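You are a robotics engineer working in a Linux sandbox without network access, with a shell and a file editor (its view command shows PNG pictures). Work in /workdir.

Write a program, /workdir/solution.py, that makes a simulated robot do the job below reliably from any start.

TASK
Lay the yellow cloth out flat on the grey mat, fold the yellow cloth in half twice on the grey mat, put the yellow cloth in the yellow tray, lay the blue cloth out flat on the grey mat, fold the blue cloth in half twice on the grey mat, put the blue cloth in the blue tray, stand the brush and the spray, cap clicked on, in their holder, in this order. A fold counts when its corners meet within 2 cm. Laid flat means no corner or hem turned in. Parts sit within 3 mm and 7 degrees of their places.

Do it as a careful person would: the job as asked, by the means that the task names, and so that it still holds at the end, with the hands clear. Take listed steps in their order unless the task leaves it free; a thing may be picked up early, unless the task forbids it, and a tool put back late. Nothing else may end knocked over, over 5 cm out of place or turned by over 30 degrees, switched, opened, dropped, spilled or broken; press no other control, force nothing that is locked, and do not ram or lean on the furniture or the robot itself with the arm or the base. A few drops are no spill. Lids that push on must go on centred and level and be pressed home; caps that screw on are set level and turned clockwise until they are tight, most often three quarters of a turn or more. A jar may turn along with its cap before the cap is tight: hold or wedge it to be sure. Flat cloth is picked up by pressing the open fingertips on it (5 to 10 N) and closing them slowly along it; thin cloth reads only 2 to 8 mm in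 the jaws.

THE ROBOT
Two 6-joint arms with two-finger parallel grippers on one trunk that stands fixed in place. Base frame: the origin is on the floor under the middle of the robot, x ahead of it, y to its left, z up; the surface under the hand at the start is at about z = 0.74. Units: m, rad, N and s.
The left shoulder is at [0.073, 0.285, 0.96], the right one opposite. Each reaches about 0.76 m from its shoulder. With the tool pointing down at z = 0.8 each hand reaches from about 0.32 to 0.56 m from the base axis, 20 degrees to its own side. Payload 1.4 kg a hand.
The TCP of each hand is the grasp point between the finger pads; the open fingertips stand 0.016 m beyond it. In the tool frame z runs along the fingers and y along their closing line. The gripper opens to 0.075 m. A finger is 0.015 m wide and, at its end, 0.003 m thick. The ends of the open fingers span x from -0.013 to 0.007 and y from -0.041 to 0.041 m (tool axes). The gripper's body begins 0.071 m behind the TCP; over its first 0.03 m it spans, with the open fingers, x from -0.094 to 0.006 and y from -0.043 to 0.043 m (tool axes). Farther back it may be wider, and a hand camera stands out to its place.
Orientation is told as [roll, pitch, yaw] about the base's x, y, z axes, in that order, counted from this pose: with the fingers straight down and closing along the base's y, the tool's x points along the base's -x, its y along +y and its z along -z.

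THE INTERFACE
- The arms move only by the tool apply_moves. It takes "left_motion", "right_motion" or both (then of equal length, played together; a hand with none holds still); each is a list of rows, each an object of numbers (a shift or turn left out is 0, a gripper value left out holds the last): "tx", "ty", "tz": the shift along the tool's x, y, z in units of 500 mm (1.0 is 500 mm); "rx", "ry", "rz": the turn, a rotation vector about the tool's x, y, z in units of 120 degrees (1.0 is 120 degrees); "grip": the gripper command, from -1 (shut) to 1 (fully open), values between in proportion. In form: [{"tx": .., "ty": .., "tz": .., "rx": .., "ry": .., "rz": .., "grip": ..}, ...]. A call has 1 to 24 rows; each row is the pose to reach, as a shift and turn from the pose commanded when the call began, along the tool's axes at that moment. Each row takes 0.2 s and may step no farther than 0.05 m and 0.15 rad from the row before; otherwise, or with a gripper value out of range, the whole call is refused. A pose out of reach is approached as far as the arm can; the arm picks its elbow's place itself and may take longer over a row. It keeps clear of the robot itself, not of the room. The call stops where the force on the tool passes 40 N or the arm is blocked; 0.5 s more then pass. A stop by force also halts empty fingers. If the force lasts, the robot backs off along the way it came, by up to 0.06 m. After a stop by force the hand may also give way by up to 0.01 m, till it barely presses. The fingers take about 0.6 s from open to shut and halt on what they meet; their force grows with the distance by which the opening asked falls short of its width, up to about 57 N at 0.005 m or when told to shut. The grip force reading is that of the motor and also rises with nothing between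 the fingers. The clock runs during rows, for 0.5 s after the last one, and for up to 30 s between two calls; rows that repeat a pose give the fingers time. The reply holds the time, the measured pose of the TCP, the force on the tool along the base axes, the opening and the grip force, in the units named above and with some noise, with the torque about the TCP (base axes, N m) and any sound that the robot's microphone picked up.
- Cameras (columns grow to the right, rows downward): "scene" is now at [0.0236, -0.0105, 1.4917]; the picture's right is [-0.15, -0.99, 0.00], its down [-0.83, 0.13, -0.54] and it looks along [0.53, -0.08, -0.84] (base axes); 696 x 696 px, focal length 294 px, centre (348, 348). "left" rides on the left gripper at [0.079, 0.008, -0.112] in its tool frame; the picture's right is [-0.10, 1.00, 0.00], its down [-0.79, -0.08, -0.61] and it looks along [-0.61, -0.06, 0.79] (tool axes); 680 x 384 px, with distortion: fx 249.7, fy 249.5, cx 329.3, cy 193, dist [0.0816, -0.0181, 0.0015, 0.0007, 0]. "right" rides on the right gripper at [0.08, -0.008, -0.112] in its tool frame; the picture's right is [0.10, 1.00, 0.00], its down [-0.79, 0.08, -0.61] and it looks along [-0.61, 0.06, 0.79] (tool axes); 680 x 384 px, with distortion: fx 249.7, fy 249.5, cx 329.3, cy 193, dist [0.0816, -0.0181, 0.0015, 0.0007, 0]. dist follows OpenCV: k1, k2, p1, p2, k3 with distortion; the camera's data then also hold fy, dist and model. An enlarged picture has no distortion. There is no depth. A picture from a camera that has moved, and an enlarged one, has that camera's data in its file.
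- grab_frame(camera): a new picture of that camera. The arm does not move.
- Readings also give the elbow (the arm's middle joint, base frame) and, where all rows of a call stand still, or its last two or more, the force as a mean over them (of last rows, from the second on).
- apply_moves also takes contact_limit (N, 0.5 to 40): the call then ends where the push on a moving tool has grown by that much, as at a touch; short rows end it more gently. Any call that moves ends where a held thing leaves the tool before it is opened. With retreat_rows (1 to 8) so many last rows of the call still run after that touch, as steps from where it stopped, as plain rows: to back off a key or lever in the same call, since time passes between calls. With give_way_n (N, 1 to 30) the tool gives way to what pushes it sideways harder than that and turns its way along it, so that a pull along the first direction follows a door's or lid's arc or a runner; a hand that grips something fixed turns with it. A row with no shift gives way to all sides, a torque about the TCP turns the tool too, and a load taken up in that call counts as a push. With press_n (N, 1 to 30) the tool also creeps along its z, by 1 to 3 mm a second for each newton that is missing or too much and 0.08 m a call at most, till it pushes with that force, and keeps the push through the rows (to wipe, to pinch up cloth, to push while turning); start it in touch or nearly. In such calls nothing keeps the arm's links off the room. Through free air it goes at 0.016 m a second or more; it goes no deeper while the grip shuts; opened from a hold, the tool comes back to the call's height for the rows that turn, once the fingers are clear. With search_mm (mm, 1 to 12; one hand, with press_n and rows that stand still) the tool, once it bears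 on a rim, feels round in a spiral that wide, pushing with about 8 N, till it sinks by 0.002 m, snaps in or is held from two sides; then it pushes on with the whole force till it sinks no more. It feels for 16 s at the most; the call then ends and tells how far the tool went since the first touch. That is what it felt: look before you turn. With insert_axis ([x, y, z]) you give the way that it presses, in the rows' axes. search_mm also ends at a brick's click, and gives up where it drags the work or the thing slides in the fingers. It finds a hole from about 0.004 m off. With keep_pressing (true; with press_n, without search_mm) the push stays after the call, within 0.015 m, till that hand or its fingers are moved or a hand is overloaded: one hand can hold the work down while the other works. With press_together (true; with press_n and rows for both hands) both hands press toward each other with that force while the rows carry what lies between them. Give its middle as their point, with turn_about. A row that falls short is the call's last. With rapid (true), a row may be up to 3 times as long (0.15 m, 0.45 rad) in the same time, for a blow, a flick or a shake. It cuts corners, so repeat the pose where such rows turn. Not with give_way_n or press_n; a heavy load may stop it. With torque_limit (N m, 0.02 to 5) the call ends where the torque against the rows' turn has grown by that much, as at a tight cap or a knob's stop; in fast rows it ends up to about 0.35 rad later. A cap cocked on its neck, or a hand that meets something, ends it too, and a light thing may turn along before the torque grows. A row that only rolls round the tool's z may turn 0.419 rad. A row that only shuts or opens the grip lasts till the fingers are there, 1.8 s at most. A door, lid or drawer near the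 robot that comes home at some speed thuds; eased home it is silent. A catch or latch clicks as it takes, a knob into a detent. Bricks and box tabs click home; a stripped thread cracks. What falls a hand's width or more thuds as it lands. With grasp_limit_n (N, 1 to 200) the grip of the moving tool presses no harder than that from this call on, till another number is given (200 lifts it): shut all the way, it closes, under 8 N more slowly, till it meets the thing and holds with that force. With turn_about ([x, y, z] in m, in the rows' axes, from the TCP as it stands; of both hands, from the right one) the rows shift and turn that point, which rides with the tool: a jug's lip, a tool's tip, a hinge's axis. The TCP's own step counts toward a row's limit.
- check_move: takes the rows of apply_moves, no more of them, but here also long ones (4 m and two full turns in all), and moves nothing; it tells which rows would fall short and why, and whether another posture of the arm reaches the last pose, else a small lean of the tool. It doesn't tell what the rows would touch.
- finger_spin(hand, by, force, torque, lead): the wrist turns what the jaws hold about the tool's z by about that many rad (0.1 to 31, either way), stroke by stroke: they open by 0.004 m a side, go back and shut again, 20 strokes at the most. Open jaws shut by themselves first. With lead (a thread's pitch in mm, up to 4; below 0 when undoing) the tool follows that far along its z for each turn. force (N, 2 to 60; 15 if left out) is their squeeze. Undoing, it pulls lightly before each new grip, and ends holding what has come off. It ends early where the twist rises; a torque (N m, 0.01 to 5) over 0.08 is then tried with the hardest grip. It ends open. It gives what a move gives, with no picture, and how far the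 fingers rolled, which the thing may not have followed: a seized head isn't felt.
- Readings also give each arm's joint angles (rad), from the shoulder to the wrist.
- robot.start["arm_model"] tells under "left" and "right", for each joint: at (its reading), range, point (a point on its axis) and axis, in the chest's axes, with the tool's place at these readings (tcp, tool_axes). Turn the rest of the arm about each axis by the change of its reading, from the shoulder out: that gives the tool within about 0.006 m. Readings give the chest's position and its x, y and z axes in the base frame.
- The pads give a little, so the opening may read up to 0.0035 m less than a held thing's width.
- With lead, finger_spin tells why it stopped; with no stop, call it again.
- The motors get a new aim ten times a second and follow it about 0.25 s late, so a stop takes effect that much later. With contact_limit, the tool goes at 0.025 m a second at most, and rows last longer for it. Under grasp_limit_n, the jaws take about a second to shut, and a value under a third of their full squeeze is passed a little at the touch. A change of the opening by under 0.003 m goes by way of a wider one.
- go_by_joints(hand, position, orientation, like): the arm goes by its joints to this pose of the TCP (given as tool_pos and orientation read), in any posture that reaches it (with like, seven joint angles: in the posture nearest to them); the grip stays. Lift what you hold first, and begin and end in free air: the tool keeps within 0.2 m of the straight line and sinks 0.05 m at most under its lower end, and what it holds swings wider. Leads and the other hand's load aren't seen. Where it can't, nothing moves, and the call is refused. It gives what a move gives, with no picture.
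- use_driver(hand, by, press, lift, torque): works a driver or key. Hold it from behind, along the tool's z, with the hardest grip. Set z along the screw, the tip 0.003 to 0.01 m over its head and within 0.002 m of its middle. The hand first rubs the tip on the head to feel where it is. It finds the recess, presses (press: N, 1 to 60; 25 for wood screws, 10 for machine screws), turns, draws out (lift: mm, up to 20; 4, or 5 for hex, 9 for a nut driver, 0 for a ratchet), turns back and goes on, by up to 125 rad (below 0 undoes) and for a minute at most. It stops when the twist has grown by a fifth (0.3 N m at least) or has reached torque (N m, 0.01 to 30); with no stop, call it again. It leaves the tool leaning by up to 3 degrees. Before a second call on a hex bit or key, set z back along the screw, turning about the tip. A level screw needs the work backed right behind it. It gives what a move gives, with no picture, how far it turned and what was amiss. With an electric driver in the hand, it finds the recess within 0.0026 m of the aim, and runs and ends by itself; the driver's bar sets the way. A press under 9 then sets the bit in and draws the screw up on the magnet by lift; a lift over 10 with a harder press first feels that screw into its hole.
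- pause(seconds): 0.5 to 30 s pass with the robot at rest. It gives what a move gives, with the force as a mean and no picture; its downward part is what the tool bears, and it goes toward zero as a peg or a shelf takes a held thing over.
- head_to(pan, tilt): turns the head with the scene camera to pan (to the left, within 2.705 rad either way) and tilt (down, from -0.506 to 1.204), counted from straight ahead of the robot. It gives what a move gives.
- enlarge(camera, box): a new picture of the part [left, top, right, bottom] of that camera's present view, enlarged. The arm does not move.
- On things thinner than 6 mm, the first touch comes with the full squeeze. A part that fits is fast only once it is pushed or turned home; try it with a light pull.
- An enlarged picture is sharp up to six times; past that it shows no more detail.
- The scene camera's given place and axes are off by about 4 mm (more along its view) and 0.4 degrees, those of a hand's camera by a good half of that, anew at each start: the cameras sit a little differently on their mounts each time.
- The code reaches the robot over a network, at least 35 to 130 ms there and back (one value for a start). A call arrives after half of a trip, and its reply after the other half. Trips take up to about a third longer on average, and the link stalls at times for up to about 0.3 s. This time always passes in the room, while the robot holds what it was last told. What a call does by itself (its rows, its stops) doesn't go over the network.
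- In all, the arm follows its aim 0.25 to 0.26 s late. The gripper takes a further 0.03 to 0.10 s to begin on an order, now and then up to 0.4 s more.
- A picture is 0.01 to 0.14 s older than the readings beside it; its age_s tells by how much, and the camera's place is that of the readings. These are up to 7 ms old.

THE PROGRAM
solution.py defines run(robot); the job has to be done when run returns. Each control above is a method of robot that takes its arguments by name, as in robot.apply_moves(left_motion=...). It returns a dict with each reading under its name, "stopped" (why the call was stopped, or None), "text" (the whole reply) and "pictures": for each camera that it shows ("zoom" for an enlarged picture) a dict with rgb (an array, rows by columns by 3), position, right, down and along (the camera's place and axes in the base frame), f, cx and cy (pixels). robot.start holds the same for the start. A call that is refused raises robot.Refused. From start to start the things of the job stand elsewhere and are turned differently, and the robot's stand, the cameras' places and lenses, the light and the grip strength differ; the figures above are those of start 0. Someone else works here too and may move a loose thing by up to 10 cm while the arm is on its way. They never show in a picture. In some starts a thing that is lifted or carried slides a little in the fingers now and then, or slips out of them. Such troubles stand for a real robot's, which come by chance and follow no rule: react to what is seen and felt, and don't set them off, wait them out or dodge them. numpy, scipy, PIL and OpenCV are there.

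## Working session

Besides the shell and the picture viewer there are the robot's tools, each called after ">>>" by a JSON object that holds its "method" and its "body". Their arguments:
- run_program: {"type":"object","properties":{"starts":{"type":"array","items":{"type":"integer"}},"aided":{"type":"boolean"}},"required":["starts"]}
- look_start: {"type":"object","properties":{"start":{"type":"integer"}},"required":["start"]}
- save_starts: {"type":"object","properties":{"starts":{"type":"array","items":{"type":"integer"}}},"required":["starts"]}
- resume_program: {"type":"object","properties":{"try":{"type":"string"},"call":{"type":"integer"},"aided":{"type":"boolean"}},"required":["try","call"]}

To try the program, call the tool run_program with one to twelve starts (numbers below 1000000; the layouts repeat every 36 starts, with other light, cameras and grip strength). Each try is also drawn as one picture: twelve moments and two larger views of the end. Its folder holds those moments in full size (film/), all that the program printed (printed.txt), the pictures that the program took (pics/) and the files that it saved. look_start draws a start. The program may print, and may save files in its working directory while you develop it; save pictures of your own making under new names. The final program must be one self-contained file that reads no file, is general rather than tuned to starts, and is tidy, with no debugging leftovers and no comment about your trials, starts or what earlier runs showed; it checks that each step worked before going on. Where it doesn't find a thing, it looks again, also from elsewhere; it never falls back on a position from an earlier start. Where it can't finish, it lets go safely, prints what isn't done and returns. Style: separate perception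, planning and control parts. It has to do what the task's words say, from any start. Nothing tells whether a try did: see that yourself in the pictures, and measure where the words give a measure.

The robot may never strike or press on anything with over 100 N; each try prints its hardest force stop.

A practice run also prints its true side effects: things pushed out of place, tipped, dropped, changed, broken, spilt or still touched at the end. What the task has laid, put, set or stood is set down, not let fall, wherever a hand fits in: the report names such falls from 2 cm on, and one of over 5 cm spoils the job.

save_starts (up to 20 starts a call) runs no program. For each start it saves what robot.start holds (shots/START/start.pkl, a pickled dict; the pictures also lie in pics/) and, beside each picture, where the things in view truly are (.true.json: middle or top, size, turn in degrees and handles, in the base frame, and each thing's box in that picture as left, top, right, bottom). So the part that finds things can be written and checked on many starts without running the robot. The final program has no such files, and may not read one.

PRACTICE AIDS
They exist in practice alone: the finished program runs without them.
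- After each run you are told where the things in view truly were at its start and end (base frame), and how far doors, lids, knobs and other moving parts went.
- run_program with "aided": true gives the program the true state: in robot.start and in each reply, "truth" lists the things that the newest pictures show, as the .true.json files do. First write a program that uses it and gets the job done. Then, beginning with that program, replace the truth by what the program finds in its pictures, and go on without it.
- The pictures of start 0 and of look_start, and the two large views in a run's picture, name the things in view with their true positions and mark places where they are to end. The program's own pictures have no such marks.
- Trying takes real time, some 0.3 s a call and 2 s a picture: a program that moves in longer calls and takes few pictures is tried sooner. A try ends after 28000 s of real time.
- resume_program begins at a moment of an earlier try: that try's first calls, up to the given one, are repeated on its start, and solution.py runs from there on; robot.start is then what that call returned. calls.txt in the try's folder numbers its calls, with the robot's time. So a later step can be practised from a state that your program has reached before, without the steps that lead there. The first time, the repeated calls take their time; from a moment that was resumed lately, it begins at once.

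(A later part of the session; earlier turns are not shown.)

```bash
cd /workdir; cat src/30_cloth.py src/40_plan.py
```

```text
# ----------------------------------------------------------------------------
# Perception: trays and cloths
# ----------------------------------------------------------------------------

COLOURS = {"yellow": (24, 122), "blue": (106, 95), "red": (0, 120), "teal": (84, 85)}  # hue, least saturation
TRAY_HALF, TRAY_RIM, TRAY_FLOOR = 0.088, 0.02, 0.004
CLOTH_HEIGHT = 0.002


def colour_mask(view, colour):
    hue, least = COLOURS[colour]
    hsv = cv2.cvtColor(cv2.GaussianBlur(view.rgb, (0, 0), 0.7), cv2.COLOR_RGB2HSV).astype(np.float32)
    return ((abs(wrap(hsv[..., 0] - hue, 180)) < 11) & (hsv[..., 1] > least) & (hsv[..., 2] > 25)).astype(np.uint8)


def hull_mask(view, points):
    hull = cv2.convexHull(np.round(view.project(points) * 8).astype(np.int32))
    return cv2.fillConvexPoly(np.zeros(view.rgb.shape[:2], np.uint8), hull, 1, shift=3)


def tray_box(tray, margin=0.0):
    return [at(place, height) for place in tray.place(SQUARE * (TRAY_HALF + margin)) for height in (0.0, TRAY_RIM)]


def find_tray(view, colour):
    """The square of this colour that has a tray's size, or None."""
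    mask = colour_mask(view, colour).astype(np.float32)
    grid = Grid(view.on_level(np.array(mask.shape[::-1]) / 2), 0.45, 0.003)
    top = view.sample(mask, grid.points(TRAY_RIM / 2))
    size, best = int(2 * TRAY_HALF / grid.step), (0.0, None)
    for yaw in np.radians(np.arange(-45, 45, 5)):
        turn = cv2.getRotationMatrix2D(tuple((np.array(top.shape) - 1) / 2), -np.degrees(yaw), 1.0)
        upright = cv2.warpAffine(top, turn, top.shape)
        inside, near, far = (cv2.blur(upright, (n, n)) * n * n for n in (size - 2, size + 4, size + 10))
        score = 3 * inside / (size - 2) ** 2 - 2 - (far - near) / (12 * size + 84)
        row, column = np.unravel_index(score.argmax(), score.shape)
        pixel = cv2.invertAffineTransform(turn) @ [column, row, 1]
        best = max(best, (score.max(), Square(grid.place(pixel), yaw)), key=lambda pair: pair[0])
    return refine_tray(view, mask, best[1]) if best[0] > 0.35 else None


def refine_tray(view, mask, tray):
    """Fit the tray's silhouette to the mask's border."""
    inner = cv2.distanceTransform(mask.astype(np.uint8), cv2.DIST_L2, 5)
    distance = cv2.distanceTransform(1 - mask.astype(np.uint8), cv2.DIST_L2, 5) - inner
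    shares = np.linspace(0.12, 0.88, 15)[:, None]

    def gaps(x):
        square, points = Square(x[:2], x[2]), []
        corners = square.place(SQUARE * TRAY_HALF)
        for a, b in zip(corners, np.roll(corners, -1, 0)):
            faces_camera = left_of(b - a) @ (view.pose.p[:2] - a) < 0
            points += [at(place, 0.002 if faces_camera else TRAY_RIM) for place in a + shares * (b - a)]
        return ndimage.map_coordinates(distance, view.project(points).T[::-1], order=1, mode="nearest")

    x = least_squares(gaps, [*tray.middle, tray.yaw], loss="cauchy", f_scale=2.0, x_scale=[0.01, 0.01, 0.1],
                      diff_step=None).x
    return Square(x[:2], x[2])


def resampled(loop, step=0.001):
    closed = np.vstack([loop, loop[:1]])
    length = np.r_[0, np.cumsum(np.linalg.norm(np.diff(closed, axis=0), axis=1))]
    marks = np.arange(0, length[-1], step)
    return np.stack([np.interp(marks, length, closed[:, k]) for k in (0, 1)], 1)


def signed_area(loop):
    return 0.5 * float(np.sum(loop[:, 0] * np.roll(loop[:, 1], -1) - loop[:, 1] * np.roll(loop[:, 0], -1)))


@dataclass
class Corner:
    """A sharp turn of a cloth's outline, which runs counterclockwise."""
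    place: np.ndarray
    index: int
    edges: np.ndarray  # directions of the outline's two arms: the one before, the one after
    lengths: np.ndarray  # how far they run straight
    angle: float
    quality: float  # near 1 for a flat, single, right-angled corner

    @property
    def inward(self):
        return unit(self.edges.sum(0))


class Cloth:
    """A cloth as one picture shows it, laid onto the table's plane."""

    def __init__(self, view, mask, hidden, height):
        self.view, self.mask, self.height = view, mask, height
        contour = max(cv2.findContours(mask, cv2.RETR_EXTERNAL, cv2.CHAIN_APPROX_NONE)[0], key=len)[:, 0]
        contour = ndimage.gaussian_filter1d(contour.astype(float), 1.0, axis=0, mode="wrap")
        outline = resampled(view.on_level(contour, height)[:, :2])
        self.outline = outline if signed_area(outline) > 0 else outline[::-1]
        self.area = signed_area(self.outline)
        self.grid = Grid((outline.min(0) + outline.max(0)) / 2, np.ptp(outline, axis=0) / 2 + 0.02, 0.001)
        self.filled = cv2.fillPoly(np.zeros(self.grid.shape, np.uint8),
                                   [np.round(self.grid.pixel(outline)).astype(np.int32)], 1)
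        self.depth = cv2.distanceTransform(self.filled, cv2.DIST_L2, 5) * self.grid.step
        self.middle = self.grid.place(np.argwhere(self.filled).mean(0)[::-1])
        self.top = view.sample(view.rgb, self.grid.points(height))
        self.creases = self._creases()
        pixels = np.round(view.project([at(place, height) for place in self.outline])).astype(int)
        pixels = np.clip(pixels, 0, np.array(mask.shape[::-1]) - 1)
        self.cut = cv2.dilate(hidden, np.ones((9, 9), np.uint8))[pixels[:, 1], pixels[:, 0]] > 0
        self.corners = self._corners()

    def _creases(self):
        """The steepness of the shading within the outline, in shares of the brightness per millimetre."""
        inside = (self.depth > 0.0025).astype(np.float32)
        light = np.log(self.top.max(-1).astype(np.float32) + 5)
        smooth = cv2.GaussianBlur(light * inside, (0, 0), 1.5) / (cv2.GaussianBlur(inside, (0, 0), 1.5) + 1e-6)
        return np.hypot(*np.gradient(smooth)) * inside

    def stretch(self, index, first, last):
        return self.outline[np.arange(index + first, index + last, np.sign(last - first)) % len(self.outline)]

    def _angles(self, span):
        before, after = (np.roll(self.outline, k, 0) - self.outline for k in (span, -span))
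        return (np.arctan2(*before.T[::-1]) - np.arctan2(*after.T[::-1])) % (2 * np.pi)

    def _straight(self, index, way):
        """How far the outline runs from this point without leaving its chord."""
        arm = self.stretch(index, 2 * way, min(400, len(self.outline) // 2) * way)
        for count in range(10, len(arm), 3):
            if abs((arm[:count] - arm[0]) @ left_of(unit(arm[count] - arm[0]))).max() > 0.0015 + 1.5e-5 * count:
                return norm(arm[count - 3] - self.outline[index])
        return norm(arm[-1] - self.outline[index])

    def _corners(self):
        sharp, wide = self._angles(9), self._angles(30)
        turn = sharp + self._angles(18)
        peaks = (turn == ndimage.minimum_filter1d(turn, 21, mode="wrap")) & (sharp < 2.5)
        corners = []
        for index in np.nonzero(peaks & ~ndimage.maximum_filter1d(self.cut, 21, mode="wrap"))[0]:
            arms = [self.stretch(index, 3 * way, 22 * way) for way in (-1, 1)]
            edges = np.array([unit(arm[-7:].mean(0) - arm[:7].mean(0)) for arm in arms])
            angle = (heading(edges[0]) - heading(edges[1])) % (2 * np.pi)
            place = self.outline[index]
            if 0.5 < angle < 2.4:
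                normals = np.array([left_of(edge) for edge in edges])
                meeting = np.linalg.solve(normals, [n @ arm.mean(0) for n, arm in zip(normals, arms)])
                place = meeting if norm(meeting - place) < 0.005 else place
            shape = np.array([(sharp[index] - 1.68) / 0.3, (angle - np.pi / 2) / 0.25, (wide[index] - np.pi / 2) / 0.35])
            near = (np.linalg.norm(self.grid.points()[..., :2] - place, axis=-1) < 0.04) & (self.depth > 0.003)
            creased = np.percentile(self.creases[near], 92) if near.any() else 1.0
            quality = np.exp(-shape @ shape / 4) / (1 + (creased / 0.03) ** 2)
            lengths = np.array([self._straight(index, way) for way in (-1, 1)])
            corners.append(Corner(place, int(index), edges, lengths, angle, float(quality)))
        return corners


class Quad:
    """Four straight hems fitted to a cloth's outline, counterclockwise."""

    def __init__(self, cloth):
        outline = cloth.outline
        corners = cv2.boxPoints(cv2.minAreaRect(outline.astype(np.float32))).astype(float)
        corners = corners if signed_area(corners) > 0 else corners[::-1]
        for _ in range(3):
            shares, insets = self._measure(corners, outline)
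            lines = []
            for k, start in enumerate(corners):
                mine = (abs(insets).argmin(0) == k) & (abs(shares[k] - 0.5) < 0.4)
                points = outline[mine] if mine.sum() > 10 else np.array([start, corners[(k + 1) % 4]])
                line = cv2.fitLine((1000 * points).astype(np.float32), cv2.DIST_HUBER, 0, 0.01, 0.01).ravel()
                lines.append([*left_of(line[:2]), left_of(line[:2]) @ line[2:] / 1000])
            pairs = np.stack([np.roll(lines, 1, 0), lines], 1)
            if abs(np.linalg.det(pairs[..., :2])).min() < 0.5:
                break
            corners = np.linalg.solve(pairs[..., :2], pairs[..., 2:])[..., 0]
        shares, insets = self._measure(corners, outline)
        self.corners, self.middle = corners, corners.mean(0)
        self.lengths = np.linalg.norm(np.roll(corners, -1, 0) - corners, axis=1)
        self.midpoints = (np.roll(corners, -1, 0) + corners) / 2
        self.corner_gaps = np.maximum(np.linalg.norm(outline[:, None] - corners, axis=-1).min(0), 0.0)
        self.hem_gaps = np.array([np.max(abs(insets[k]), initial=0.0,
                                         where=(abs(insets).argmin(0) == k) & (abs(shares[k] - 0.5) < 0.4))
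                                  for k in range(4)])

    @staticmethod
    def _measure(corners, points):
        """For each hem and point: how far along the hem it lies, as a share, and how far inside."""
        hems = np.roll(corners, -1, 0) - corners
        offsets = points - corners[:, None]
        lengths = np.linalg.norm(hems, axis=1, keepdims=True) + 1e-9
        return ((offsets * hems[:, None]).sum(-1) / lengths ** 2,
                (offsets * (hems[:, ::-1] * [-1, 1])[:, None]).sum(-1) / lengths)

    def inward(self, k):
        return unit(unit(self.corners[k - 1] - self.corners[k]) + unit(self.corners[(k + 1) % 4] - self.corners[k]))


def find_cloth(view, colour, tray=None, hidden=None, height=CLOTH_HEIGHT):
    """The largest patch of this colour outside its tray, or None."""
    hidden = np.zeros(view.rgb.shape[:2], np.uint8) if hidden is None else hidden.astype(np.uint8)
    hidden[[0, -1]] = hidden[:, [0, -1]] = 1
    if tray is not None:
        hidden |= hull_mask(view, tray_box(tray, 0.004))
    mask = cv2.morphologyEx(colour_mask(view, colour) & (1 - hidden), cv2.MORPH_OPEN, np.ones((2, 2), np.uint8))
    mask = np.maximum(mask, np.roll(mask, -1, (0, 1))) & colour_mask(view, colour) & (1 - hidden)
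    count, labels, stats, _ = cv2.connectedComponentsWithStats(mask)
    if count < 2 or stats[1:, cv2.CC_STAT_AREA].max() < 600:
        return None
    return Cloth(view, (labels == 1 + stats[1:, cv2.CC_STAT_AREA].argmax()).astype(np.uint8), hidden, height)


# ----------------------------------------------------------------------------
# Planning: the room, and hand poses in it
# ----------------------------------------------------------------------------

JOINT_MARGIN, ARM_GAP, ROOM_GAP = 0.12, 0.014, 0.012
MOST_LEAN = 0.7
PINCH_OPENING = 0.04


class Room:
    """Both arms and what they must keep clear of."""

    PLATE = np.array([0.203, 0.447, 0.008])  # the plate under the arms: front edge, half width, half thickness
    PLATE_HEIGHT, ARM_FOOT = 0.88, 0.07
    LEFT_LIMIT = 0.475  # of the work space, from the mat's middle

    def __init__(self, arms, mat):
        self.arms, self.mat = arms, mat
        self.things = {}

    def gap(self, hand, pose, opening=PINCH_OPENING, ignore=()):
        """The least room between this arm and anything but the other arm."""
        arm = self.arms[hand]
        balls = arm.balls(pose, opening)
        x, y, z, radius = balls.T
        beyond = np.maximum(np.c_[x, abs(y), abs(z - self.PLATE_HEIGHT)] - self.PLATE, 0)
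        foot = np.hypot(np.hypot(x - arm.base[0], y - arm.base[1]), np.maximum(z - 1.0, 0)) - self.ARM_FOOT
        gaps = [(np.linalg.norm(beyond, axis=1) - radius).min(), (foot - radius).min(),
                (self.mat.middle[1] + self.LEFT_LIMIT - y - radius).min(),
                (z - radius - TABLE)[len(FINGER_BALLS):].min()]
        return min(gaps + [clearance(balls, thing) for name, thing in self.things.items() if name not in ignore])

    def allows(self, hand, *poses, **options):
        return all(self.arms[hand].margin(pose) > JOINT_MARGIN and self.gap(hand, pose, **options) > ROOM_GAP
                   for pose in poses)

    def apart(self, poses, least=ARM_GAP):
        return len(poses) < 2 or clearance(*(self.arms[hand].balls(poses[hand]) for hand in HANDS)) > least

    def swing_is_free(self, starts, ends):
        """Whether the arms can turn their joints evenly from these poses to those."""
        joints = {hand: np.linspace(self.arms[hand].joints(starts[hand]), self.arms[hand].joints(ends[hand]), 14)
                  for hand in ends}
        for k in range(12, 0, -1):
            poses = {hand: self.arms[hand].chain(joints[hand][k])[0] for hand in ends}
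            if not self.apart(poses, 0.01) or any(self.gap(hand, pose) < 0.006 for hand, pose in poses.items()):
                return False
        return True

    def way_in(self, poses):
        """Poses to pass between the parking places and these, or None."""
        parked = {hand: parking_pose(hand) for hand in poses}
        if self.swing_is_free(parked, poses):
            return []
        for rise, aside, ahead in itertools.product((0.07, 0.14, 0.2), (0.0, 0.05), (0.0, 0.05)):
            via = {hand: self.raised(hand, pose, [ahead, SIDE[hand] * aside, rise]) for hand, pose in poses.items()}
            if all(via.values()) and self.swing_is_free(via, poses) and self.swing_is_free(parked, via):
                return [via]
        return None

    def raised(self, hand, pose, shift):
        """The fingertips shifted so, with the hand tilted outward as far as the arm needs; or None."""
        outward = unit(pose.p[:2] - self.arms[hand].base[:2])
        poses = (tip_pose(pose.tip + shift, tilted(tilt * outward) @ pose.R) for tilt in np.arange(0, 0.9, 0.05))
        return next((pose for pose in poses if self.allows(hand, pose)), None)


def parking_pose(hand):
    return Pose(np.array([0.33, 0.29 if hand == "left" else -0.34, 1.14]), tool_axes(0.0, 0.75))


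def tilted(tilt):
    """The turn that makes downward fingers point toward tilt, by the angle that is its length."""
    return rot(np.r_[-left_of(tilt), 0.0])


@dataclass
class Pinch:
    """Where and how a hand sets its open fingertips on the table."""
    place: np.ndarray
    yaw: float
    lean: float
    opening: float = PINCH_OPENING
    anchor: float = 0.0  # 1 or -1: the finger on that side of the tool's y stays put as the jaws close
    roll: float = 0.0  # lifts the finger on the tool's +y side

    def pose(self, height=0.0, width=None):
        """The hand's pose, so high above the table, when the jaws have closed to this width."""
        closed = 0.0 if width is None else self.opening - width
        place = self.place + self.anchor * closed / 2 * left_of(along(self.yaw))
        axes = rot(np.r_[self.roll * along(self.yaw), 0.0]) @ tool_axes(self.yaw, self.lean)
        return tip_pose(at(place, height + 0.005 * abs(np.sin(self.lean))), axes)


@dataclass
class Hold:
    """Where a hand holds cloth in the air; tilt is the level direction of its fingers, times the angle."""
    point: np.ndarray
    yaw: float
    tilt: np.ndarray

    def pose(self):
        return tip_pose(self.point, tilted(self.tilt) @ tool_axes(self.yaw))


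def azimuth(room, hand, place):
    return heading(place[:2] - room.arms[hand].base[:2])


def own_turn(room, hand, place, yaw):
    """The same direction, counted within half a turn of the arm's own."""
    return azimuth(room, hand, place) + wrap(yaw - azimuth(room, hand, place))


def reachable_hold(room, hand, point, yaw, tilt=(0.0, 0.0)):
    """The hold nearest to the wished one that the arm can take, or None."""
    bearing = azimuth(room, hand, point)
    yaw = float(np.clip(yaw, bearing - 1.8, bearing + 1.8))
    for more in sorted(np.arange(-0.6, 1.3, 0.1), key=abs):
        hold = Hold(point, yaw, np.asarray(tilt) + more * along(bearing))
        if room.allows(hand, hold.pose()):
            return hold
    return None


def pair_of_holds(room, points, yaws, least_spread=0.1):
    """Holds for both hands, tilted away from each other as far as it takes, or None."""
    across = unit(points["left"][:2] - points["right"][:2])
    for spread in np.arange(least_spread, 0.95, 0.1):
        holds = {hand: reachable_hold(room, hand, points[hand], yaws[hand], -SIDE[hand] * spread * across)
                 for hand in HANDS}
        if all(holds.values()) and room.apart({hand: hold.pose() for hand, hold in holds.items()}):
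            return holds
    return None


def leaning_pinches(room, hand, places, yaw, **options):
    """For each lean at which the hand can set its fingertips down at all these places, those pinches; best first."""
    leans = sorted(np.arange(-0.4, MOST_LEAN + 0.01, 0.1), key=lambda lean: abs(lean - 0.12))
    rows = ([Pinch(place, own_turn(room, hand, places[0], yaw), lean, **options) for place in places] for lean in leans)
    return [row for row in rows if room.allows(hand, *(pinch.pose() for pinch in row), row[-1].pose(0.04))]


def pinch_place(cloth, target, yaw, opening=PINCH_OPENING, inset=0.002):
    """The place nearest to the target at which both fingertips stand on the cloth, or None."""
    places = Grid(target, 0.05, 0.002).points()[..., :2].reshape(-1, 2)
    feet = turned(SQUARE * [0.005, opening / 2 + 0.002], yaw)
    places = places[cloth.grid.look_up(cloth.depth, places[:, None] + feet).min(1) >= inset]
    return places[np.linalg.norm(places - target, axis=1).argmin()] if len(places) else None


def pinch_options(room, hand, cloth, target, yaws, yaw_cost, opening=PINCH_OPENING):
    """The pinches near a point of the cloth that the hand can take, each with its cost, the cheapest first."""
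    options = []
    for yaw in yaws:
        place = pinch_place(cloth, target, yaw, opening)
        for pinch, in [] if place is None else leaning_pinches(room, hand, [place], yaw, opening=opening):
            options.append((yaw_cost(pinch.yaw) + 2 * (pinch.lean - 0.1) ** 2 + 20 * norm(place - target), pinch))
    return sorted(options, key=lambda option: option[0])


def pair_of_pinches(room, options, most=40):
    """The cheapest pair among both hands' options that the arms can get to, and its cost; or None."""
    balls = {hand: [room.arms[hand].balls(pinch.pose()) for _, pinch in options[hand][:most]] for hand in HANDS}
    pairs = sorted(itertools.product(*(range(len(balls[hand])) for hand in HANDS)),
                   key=lambda pair: options["left"][pair[0]][0] + options["right"][pair[1]][0])
    apart = ((left, right) for left, right in pairs if clearance(balls["left"][left], balls["right"][right]) > ARM_GAP)
    for left, right in itertools.islice(apart, 6):
        chosen = {"left": options["left"][left], "right": options["right"][right]}
        if room.way_in({hand: pinch.pose(0.04) for hand, (_, pinch) in chosen.items()}) is not None:
            return sum(cost for cost, _ in chosen.values()), {hand: pinch for hand, (_, pinch) in chosen.items()}
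    return None
```

```bash
cd /workdir; cat src/45_clothplan.py src/60_setup.py; grep -E "layers|lifted|after_(v|both|over|along)" runs/017_start{0,12,15}/log.txt | cut -c1-260; python3 dev/mont.py /tmp/m.png 1 1200 runs/017_start15/d*strip_layers* runs/017_start0/d*strip_layers* runs/017_start12/d*strip_layers*; cat dev/mont.py
```

```text
# ----------------------------------------------------------------------------
# Planning: spreading, folding and stowing a cloth
# ----------------------------------------------------------------------------

CLOTH_SIDE = 0.25


@dataclass
class Carry:
    """A pinch by one or both hands, the way they then go, and how they let go."""
    pinches: dict
    way: list  # poses per hand, step by step
    onward: np.ndarray  # the direction in which the cloth is laid down
    spread: dict = None  # per hand, the pinch that is undone to draw the pleat out


def spreading(room, hand, inner, yaw, onward):
    """Ways to open the jaws on the table while the inner finger stays at this place."""
    anchor = -np.sign(left_of(along(yaw)) @ onward)
    end = inner - anchor * PINCH_OPENING / 2 * left_of(along(yaw))
    return [row[-1] for row in leaning_pinches(room, hand, [inner - 0.02 * onward, end], yaw, anchor=anchor)
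            if abs(row[-1].yaw - yaw) < 1e-6]


def pair_way(room, stations, yaws):
    """Both hands' poses along stations of (middle, height, gap, turn), or None."""
    way = []
    for middle, height, gap, turn in stations:
        points = {hand: at(middle + SIDE[hand] * gap / 2 * along(np.pi / 2 + turn), height) for hand in HANDS}
        holds = pair_of_holds(room, points, {hand: yaws[hand] + turn for hand in HANDS})
        if holds is None:
            return None
        way.append({hand: hold.pose() for hand, hold in holds.items()})
    return way


def rising(start, end, count=3):
    """Stations from one to the other that gain their height early."""
    return [tuple(a + (min(1.0, 1.5 * share) if k == 1 else share) * (b - a) for k, (a, b) in enumerate(zip(start, end)))
            for share in np.linspace(0, 1, count + 1)]


def laying(length):
    """How far short of its end, and how high, a hand goes that lays down cloth hanging so long."""
    return [(length + 0.045, length + 0.03), (length + 0.015, length - 0.005), (length / 2 + 0.015, length / 2),
            (0.025, 0.02), (0.0, 0.004)]


def station_of(pinches, height):
    across = pinches["left"].place - pinches["right"].place
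    return (pinches["left"].place + pinches["right"].place) / 2, height, norm(across), wrap(heading(across) - np.pi / 2)


def plan_hang(room, cloth, first, second, targets, length=CLOTH_SIDE):
    """Lift the cloth by two corners that follow each other, and lay it down at one of the targets."""
    plans = []
    for way, corners in ((1.0, {"right": first, "left": second}), (-1.0, {"left": first, "right": second})):
        if abs(wrap(heading(corners["left"].place - corners["right"].place) - np.pi / 2)) > 1.7:
            continue
        hems = {hand: corner.edges[int(corner is first)] for hand, corner in corners.items()}
        zero = {hand: heading(hems[hand]) + SIDE[hand] * np.pi / 2 for hand in HANDS}
        options = {}
        for hand in HANDS:
            best = zero[hand] - way * SIDE[hand] * np.radians(50)
            options[hand] = pinch_options(
                room, hand, cloth, corners[hand].place,
                [best + turn + half for turn in (-0.3, 0, 0.3) for half in (0, np.pi)],
                lambda yaw: 2 * wrap(yaw - best, np.pi) ** 2 + 3 * max(0, abs(wrap(yaw - zero[hand] + SIDE[hand] * 0.7)) - 1.7))
        pair = pair_of_pinches(room, options)
        if pair is None:
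            continue
        cost, pinches = pair
        yaws = {hand: wrap(pinches[hand].yaw - zero[hand] + SIDE[hand] * 0.7) - SIDE[hand] * 0.7 for hand in HANDS}
        held = {}
        for hand, pinch in pinches.items():
            fingers = pinch.place + np.outer([-1, 1], left_of(along(pinch.yaw))) * pinch.opening / 2
            held[hand] = turned(max(fingers - corners[hand].place, key=norm), -zero[hand])
        gap = length + 0.004 - sum(abs(point[1]) for point in held.values())
        inset = np.mean([abs(point[0]) for point in held.values()])
        hang, onward = CLOTH_SIDE - inset, np.array([way, 0.0])
        for rank, target in enumerate(targets):
            end = target + onward * (CLOTH_SIDE / 2 - inset)
            spreads = [spreading(room, hand, end + [0, SIDE[hand] * gap / 2], yaws[hand], onward) for hand in HANDS]
            spread = next(({"left": left, "right": right} for left, right in itertools.product(*spreads)
                           if room.apart({"left": left.pose(0, 0), "right": right.pose(0, 0)})), None)
            stations = [(end - onward * (short + 0.015), height, gap, 0.0) for short, height in laying(hang)[:-1]]
            start = station_of(pinches, 0.04)
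            lifting = rising((*start[:2], min(start[2], gap), start[3]), stations[0])
            poses = spread and pair_way(room, lifting + stations[1:], yaws)
            if poses:
                plans.append((cost + 0.2 * rank + 0.3 * abs(start[3]), Carry(pinches, poses, onward, spread)))
                break
    return min(plans, key=lambda plan: plan[0], default=None)


def plan_drag(room, hand, cloth, corner, route, height):
    """Draw the cloth by a corner along a route, and lay that corner out at its end."""
    onward = unit(route[-1] - route[-2] if len(route) > 1 else route[0] - corner.place)
    turn = wrap(heading(onward) - heading(-corner.inward))
    best = heading(corner.inward) + np.pi / 2
    options = pinch_options(room, hand, cloth, corner.place,
                            [best + more + half for more in (-0.6, -0.3, 0, 0.3, 0.6) for half in (0, np.pi)],
                            lambda yaw: 2 * wrap(yaw - best, np.pi) ** 2)
    for _, pinch in options[:12]:
        for share in (1.0, 0.7, 0.4):
            spreads = spreading(room, hand, route[-1], pinch.yaw + share * turn, onward)
            if not spreads:
                continue
            places = [pinch.place, *route[:-1], route[-1] - 0.06 * onward]
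            holds = [reachable_hold(room, hand, at(place, z), pinch.yaw + k / (len(places) - 1) * share * turn)
                     for k, (place, z) in enumerate(zip(places, np.broadcast_to(height, len(places))))]
            if all(holds):
                way = [pinch.pose(0.03), *(hold.pose() for hold in holds)]
                return Carry({hand: pinch}, [{hand: pose} for pose in way], onward, {hand: spreads[0]})
    return None


def plan_fold(room, ends, length, target, onward, inset):
    """Pinch a cloth at both ends of its middle line, lift it double and lay it down with its middle at target."""
    plans, line = [], unit(ends[0] - ends[1])
    places = [ends[0] - inset * line, ends[1] + inset * line]
    for order in (places, places[::-1]):
        options = {hand: sorted(((2 * (pinch.lean - 0.1) ** 2 + 0.1 * abs(pinch.yaw - azimuth(room, hand, place)), pinch)
                                 for yaw in (heading(line), heading(-line))
                                 for pinch, in leaning_pinches(room, hand, [place], yaw)), key=lambda option: option[0])
                   for hand, place in zip(HANDS, order)}
        pair = pair_of_pinches(room, options)
        if pair is None:
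            continue
        cost, pinches = pair
        start = station_of(pinches, 0.03)
        gap, turn = start[2] + 0.003, start[3] + wrap(heading(onward) - start[3], np.pi)
        yaws = {hand: pinches[hand].yaw - start[3] for hand in HANDS}
        hang = length / 2 - PINCH_OPENING / 2
        end = target + onward * (hang - length / 4)
        stations = [(start[0], hang + 0.025, gap, start[3])] + [(end - onward * short, height, gap, turn) for short, height in laying(hang)]
        way = pair_way(room, stations, yaws)
        if way:
            plans.append((cost, Carry(pinches, [{hand: pinch.pose(0.03) for hand, pinch in pinches.items()}] + way, onward)))
    return min(plans, key=lambda plan: plan[0], default=(0, None))[1]


def sighting_poses(arm, mat):
    """Hand poses of varied posture from which the camera sees most of the mat."""
    wishes = [(-0.16, 0.08, 0.20, 0.1, 0.15), (-0.08, 0.07, 0.15, 1.3, 0.15), (-0.05, 0.10, 0.13, 0.7, 0.45),
              (-0.14, -0.04, 0.16, 0.0, 0.35), (-0.02, 0.00, 0.13, 1.0, 0.10), (-0.12, 0.02, 0.21, 0.6, 0.20),
              (-0.10, 0.13, 0.14, 0.9, 0.05)]
    poses = []
    for x, y, height, yaw, lean in wishes:
        point = at(mat.place([x, y * arm.side]), height)
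        point[0] = max(point[0], 0.26)
        options = (Pose(point, tool_axes(-arm.side * yaw, lean + more)) for more in np.arange(0, 0.5, 0.05))
        poses += list(itertools.islice((pose for pose in options if arm.margin(pose) > 0.15), 1))
    return poses


def set_up(motion, cameras):
    """Clear the view, find the mat and calibrate the scene camera and both arms against it."""
    motion.move({hand: [parking_pose(hand)] for hand in HANDS}, openings=dict.fromkeys(HANDS, FULL_OPENING))
    for pan, tilt in ((-0.1, 1.0), (0.1, 0.9), (-0.3, 0.9)):
        motion.call("head_to", pan=pan, tilt=tilt)
        mat = find_mat(cameras.whole("scene"))
        view = mat and cameras.scene(mat.middle, MAT_HALF + 0.04)
        fit = mat and fit_camera_to_mat(view, mat, (25, 12, 5, 3))
        if fit:
            break
    else:
        raise Failed("the mat was not found")
    shift = (view.told.p - fit[0].p) * [1, 1, 0]
    mat.middle = mat.middle + shift[:2]
    cameras.correction = Pose(fit[0].p + shift - view.told.p, fit[0].R @ view.told.R.T)
    cameras.wide["scene"].pose = fit[0].moved(shift)
    for hand in HANDS:
        arm, sightings = motion.arms[hand], []
        fingertips = fingertip_gaps(cameras.enlarged(hand, [250, 120, 420, 216]), motion.reading(hand),
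                                    motion.width(hand))
        for pose in sighting_poses(arm, mat):
            motion.travel({hand: [pose]})
            view = cameras.whole(hand)
            fit = fit_camera_to_mat(view, mat, (32, 15, 6, 3), gripper_shadow(view))
            if fit:
                sightings.append(Sighting(motion.reading(hand), view.told, *fit))
                arm.errors = fit_arm_errors(arm, sightings, fingertips)
        DBG(hand, len(sightings), 'sightings, last err', fit and np.degrees(rot_vector(fit[0].R @ view.pose.R.T)).round(2), fit and ((fit[0].p - view.pose.p) * 1e3).round(1), bool(fingertips))
        if len(sightings) < 3:
            raise Failed(f"the {hand} camera does not see the mat")
        motion.travel({hand: [parking_pose(hand)]})
    return mat

runs/017_start0/log.txt:layers v4roll left Pinch(place=array([0.3879, 0.0083]), yaw=-1.5280582112680718, lean=np.float64(0.09999999999999987), opening=0.04, anchor=1.0, roll=0.08)
runs/017_start0/log.txt: lifted l [0.413 0.013] z=26.5 tilt=3.2 w=2.2 g=11 F=[ 5. -6. -2.] t=160.7 #148
runs/017_start0/log.txt:after_v4roll area 307 len [249. 122. 258. 129.] cgap [21.  4.  3.  3.] hgap [21.  3.  2. 17.] [([0.511, 0.123], 0.72), ([0.399, 0.125], 0.29), ([0.374, 0.101], 0.37), ([0.388, -0.119], 0.26), ([0.513, -0.13], 0.96)] [#157 t=169.4 real=5
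runs/017_start0/log.txt:layers along15 left Pinch(place=array([0.388 , 0.0747]), yaw=0.06610802221056367, lean=np.float64(0.09999999999999987), opening=0.05, anchor=0.0, roll=0.0)
runs/017_start0/log.txt: lifted l [0.393 0.077] z=28.4 tilt=1.2 w=2.4 g=12 F=[-0. -0. -3.] t=180.3 #166
runs/017_start0/log.txt:after_along15 area 322 len [251. 131. 263. 125.] cgap [19.  7.  7.  8.] hgap [10.  2.  4. 19.] [([0.509, 0.127], 0.71), ([0.399, 0.127], 0.19), ([0.371, 0.104], 0.32), ([0.391, -0.123], 0.09), ([0.509, -0.128], 0.83)] [#175 t=188.5 real
runs/017_start0/log.txt:layers v5 right Pinch(place=array([ 0.3925, -0.0749]), yaw=1.5963330485389942, lean=np.float64(0.09999999999999987), opening=0.04, anchor=0.0, roll=-0.05)
runs/017_start0/log.txt: lifted r [ 0.398 -0.078] z=27.0 tilt=-1.5 w=1.8 g=57 F=[-0.  0. -2.] t=199.1 #184
runs/017_start0/log.txt:after_v5 area 323 len [126. 256. 127. 264.] cgap [12.  5.  2. 16.] hgap [ 1.  4. 15.  6.] [([0.504, 0.098], 0.72), ([0.395, 0.125], 0.31), ([0.369, 0.107], 0.16), ([0.347, -0.133], 0.17), ([0.455, -0.15], 0.82)] [#193 t=207.2 real=637]
runs/017_start12/log.txt:layers v4 left Pinch(place=array([0.3892, 0.0431]), yaw=-1.5448429701632795, lean=np.float64(0.09999999999999987), opening=0.04, anchor=1.0, roll=0.02)
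runs/017_start12/log.txt: lifted l [0.416 0.045] z=31.0 tilt=0.2 w=1.8 g=59 F=[ 0. -1. -2.] t=277.2 #251
runs/017_start12/log.txt:after_v4 area 336 len [161. 248. 130. 218.] cgap [9. 9. 0. 4.] hgap [ 4.  8.  3. 25.] [([0.515, 0.159], 0.93), ([0.336, -0.032], 0.13), ([0.508, -0.082], 0.69)] [#260 t=286.0 real=915]
runs/017_start12/log.txt:layers v5 left Pinch(place=array([0.3872, 0.1159]), yaw=-1.7087791824971468, lean=np.float64(0.09999999999999987), opening=0.04, anchor=0.0, roll=0.05)
runs/017_start12/log.txt: lifted l [0.397 0.115] z=35.1 tilt=2.5 w=2.1 g=59 F=[ 5. -4. -3.] t=295.8 #268
runs/017_start12/log.txt:after_v5 area 334 len [239. 179. 253.  97.] cgap [10. 11. 11.  0.] hgap [21.  7.  7.  6.] [([0.505, 0.171], 0.89), ([0.375, 0.132], 0.07), ([0.334, -0.041], 0.07), ([0.511, -0.073], 0.8)] [#277 t=304.1 real=982]
runs/017_start12/log.txt:layers along15 left Pinch(place=array([ 0.3555, -0.0063]), yaw=-0.3097774504318169, lean=np.float64(0.09999999999999987), opening=0.05, anchor=0.0, roll=0.0)
runs/017_start15/log.txt:layers both left Pinch(place=array([0.411 , 0.1319]), yaw=-1.5608751296064454, lean=np.float64(0.09999999999999987), opening=0.04, anchor=1.0, roll=0.0)
runs/017_start15/log.txt: lifted l [0.438 0.132] z=32.8 tilt=-1.0 w=1.6 g=50 F=[ 5. -2. -2.] t=207.1 #189
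runs/017_start15/log.txt:after_both area 316 len [256. 129. 244. 127.] cgap [17.  4.  2.  2.] hgap [11.  2.  5. 13.] [([0.495, 0.262], 0.82), ([0.388, 0.262], 0.47), ([0.38, 0.004], 0.37), ([0.506, 0.014], 0.89)] [#198 t=215.4 real=670]
runs/017_start15/log.txt:layers overedge left Pinch(place=array([0.3743, 0.209 ]), yaw=0.02235650841662018, lean=np.float64(0.09999999999999987), opening=0.04, anchor=0.0, roll=0.0)
runs/017_start15/log.txt: lifted l [0.382 0.208] z=34.1 tilt=-0.2 w=2.3 g=9 F=[ 1. -2. -2.] t=224.9 #206
runs/017_start15/log.txt:after_overedge area 318 len [243. 129. 258. 128.] cgap [ 3.  0.  4. 11.] hgap [6. 2. 6. 2.] [([0.486, 0.273], 0.87), ([0.37, 0.258], 0.08), ([0.37, 0.016], 0.33), ([0.497, 0.015], 0.88)] [#215 t=232.4 real=707]
runs/017_start15/log.txt:layers along15 left Pinch(place=array([0.3782, 0.0642]), yaw=0.003844526598223208, lean=np.float64(0.09999999999999987), opening=0.05, anchor=0.0, roll=0.0)
runs/017_start15/log.txt: lifted l [0.386 0.065] z=33.8 tilt=0.4 w=1.3 g=49 F=[-1.  0. -1.] t=243.2 #224
runs/017_start15/log.txt:after_along15 area 318 len [126. 257. 127. 250.] cgap [1. 2. 8. 4.] hgap [2. 4. 2. 5.] [([0.482, 0.261], 0.9), ([0.366, 0.253], 0.06), ([0.357, 0.004], 0.85), ([0.482, 0.002], 0.59)] [#233 t=251.3 real=755]
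import sys,pickle
from PIL import Image, ImageDraw
def load(f):
    if f.endswith('.pkl'): return Image.fromarray(pickle.load(open(f,'rb'))['pic']['rgb'])
    if f.endswith('.pk'): return Image.fromarray(pickle.load(open(f,'rb'))['rgb'])
    return Image.open(f).convert('RGB')
out,cols,w=sys.argv[1],int(sys.argv[2]),int(sys.argv[3]); fs=sys.argv[4:]
ims=[load(f) for f in fs]
ims=[i.resize((w,int(i.size[1]*w/i.size[0])),Image.LANCZOS) for i in ims]
h=max(i.size[1] for i in ims)
W=Image.new('RGB',(cols*w,h*((len(ims)+cols-1)//cols)))
for k,i in enumerate(ims):
    ImageDraw.Draw(i).text((3,3),'/'.join(fs[k].split('/')[-2:]).replace('start','').rsplit('.',1)[0][-40:],fill=(255,0,255))
    W.paste(i,((k%cols)*w,(k//cols)*h))
W.save(out)
```

View /tmp/m.png

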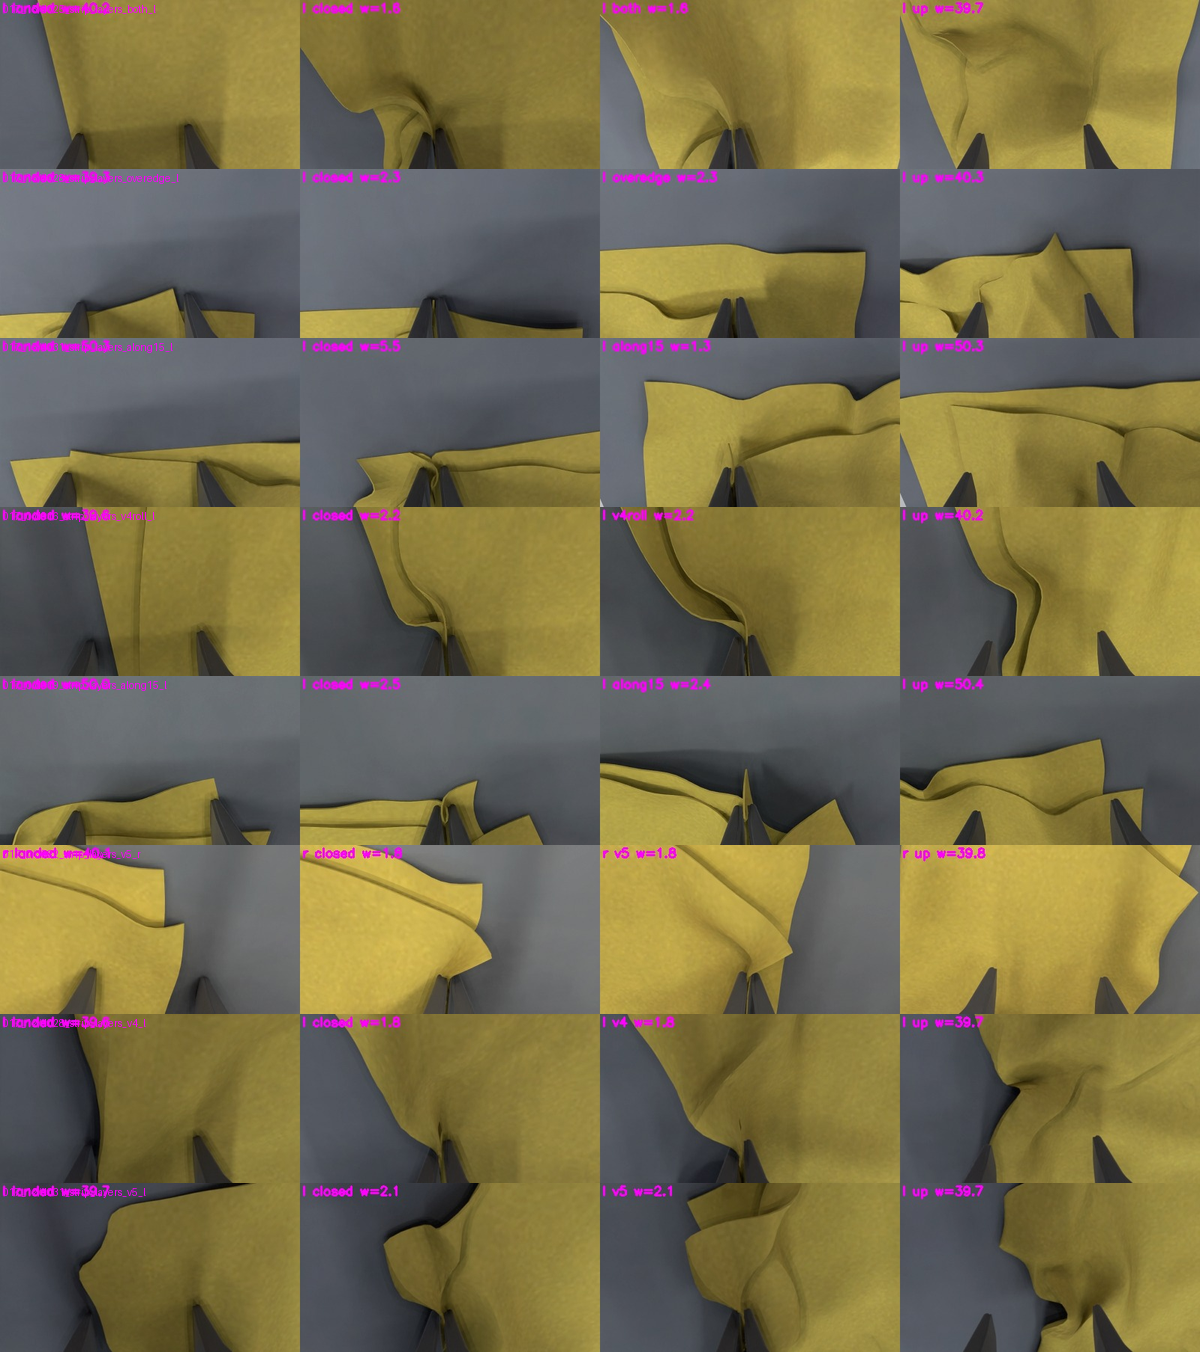

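```bash
cd /workdir; python3 dev/mont.py /tmp/m.png 1 1800 runs/017_start15/d*strip_hang* runs/017_start0/d*strip_hang* runs/017_start7/d00*strip_hang*
```

```text
(no output)
```

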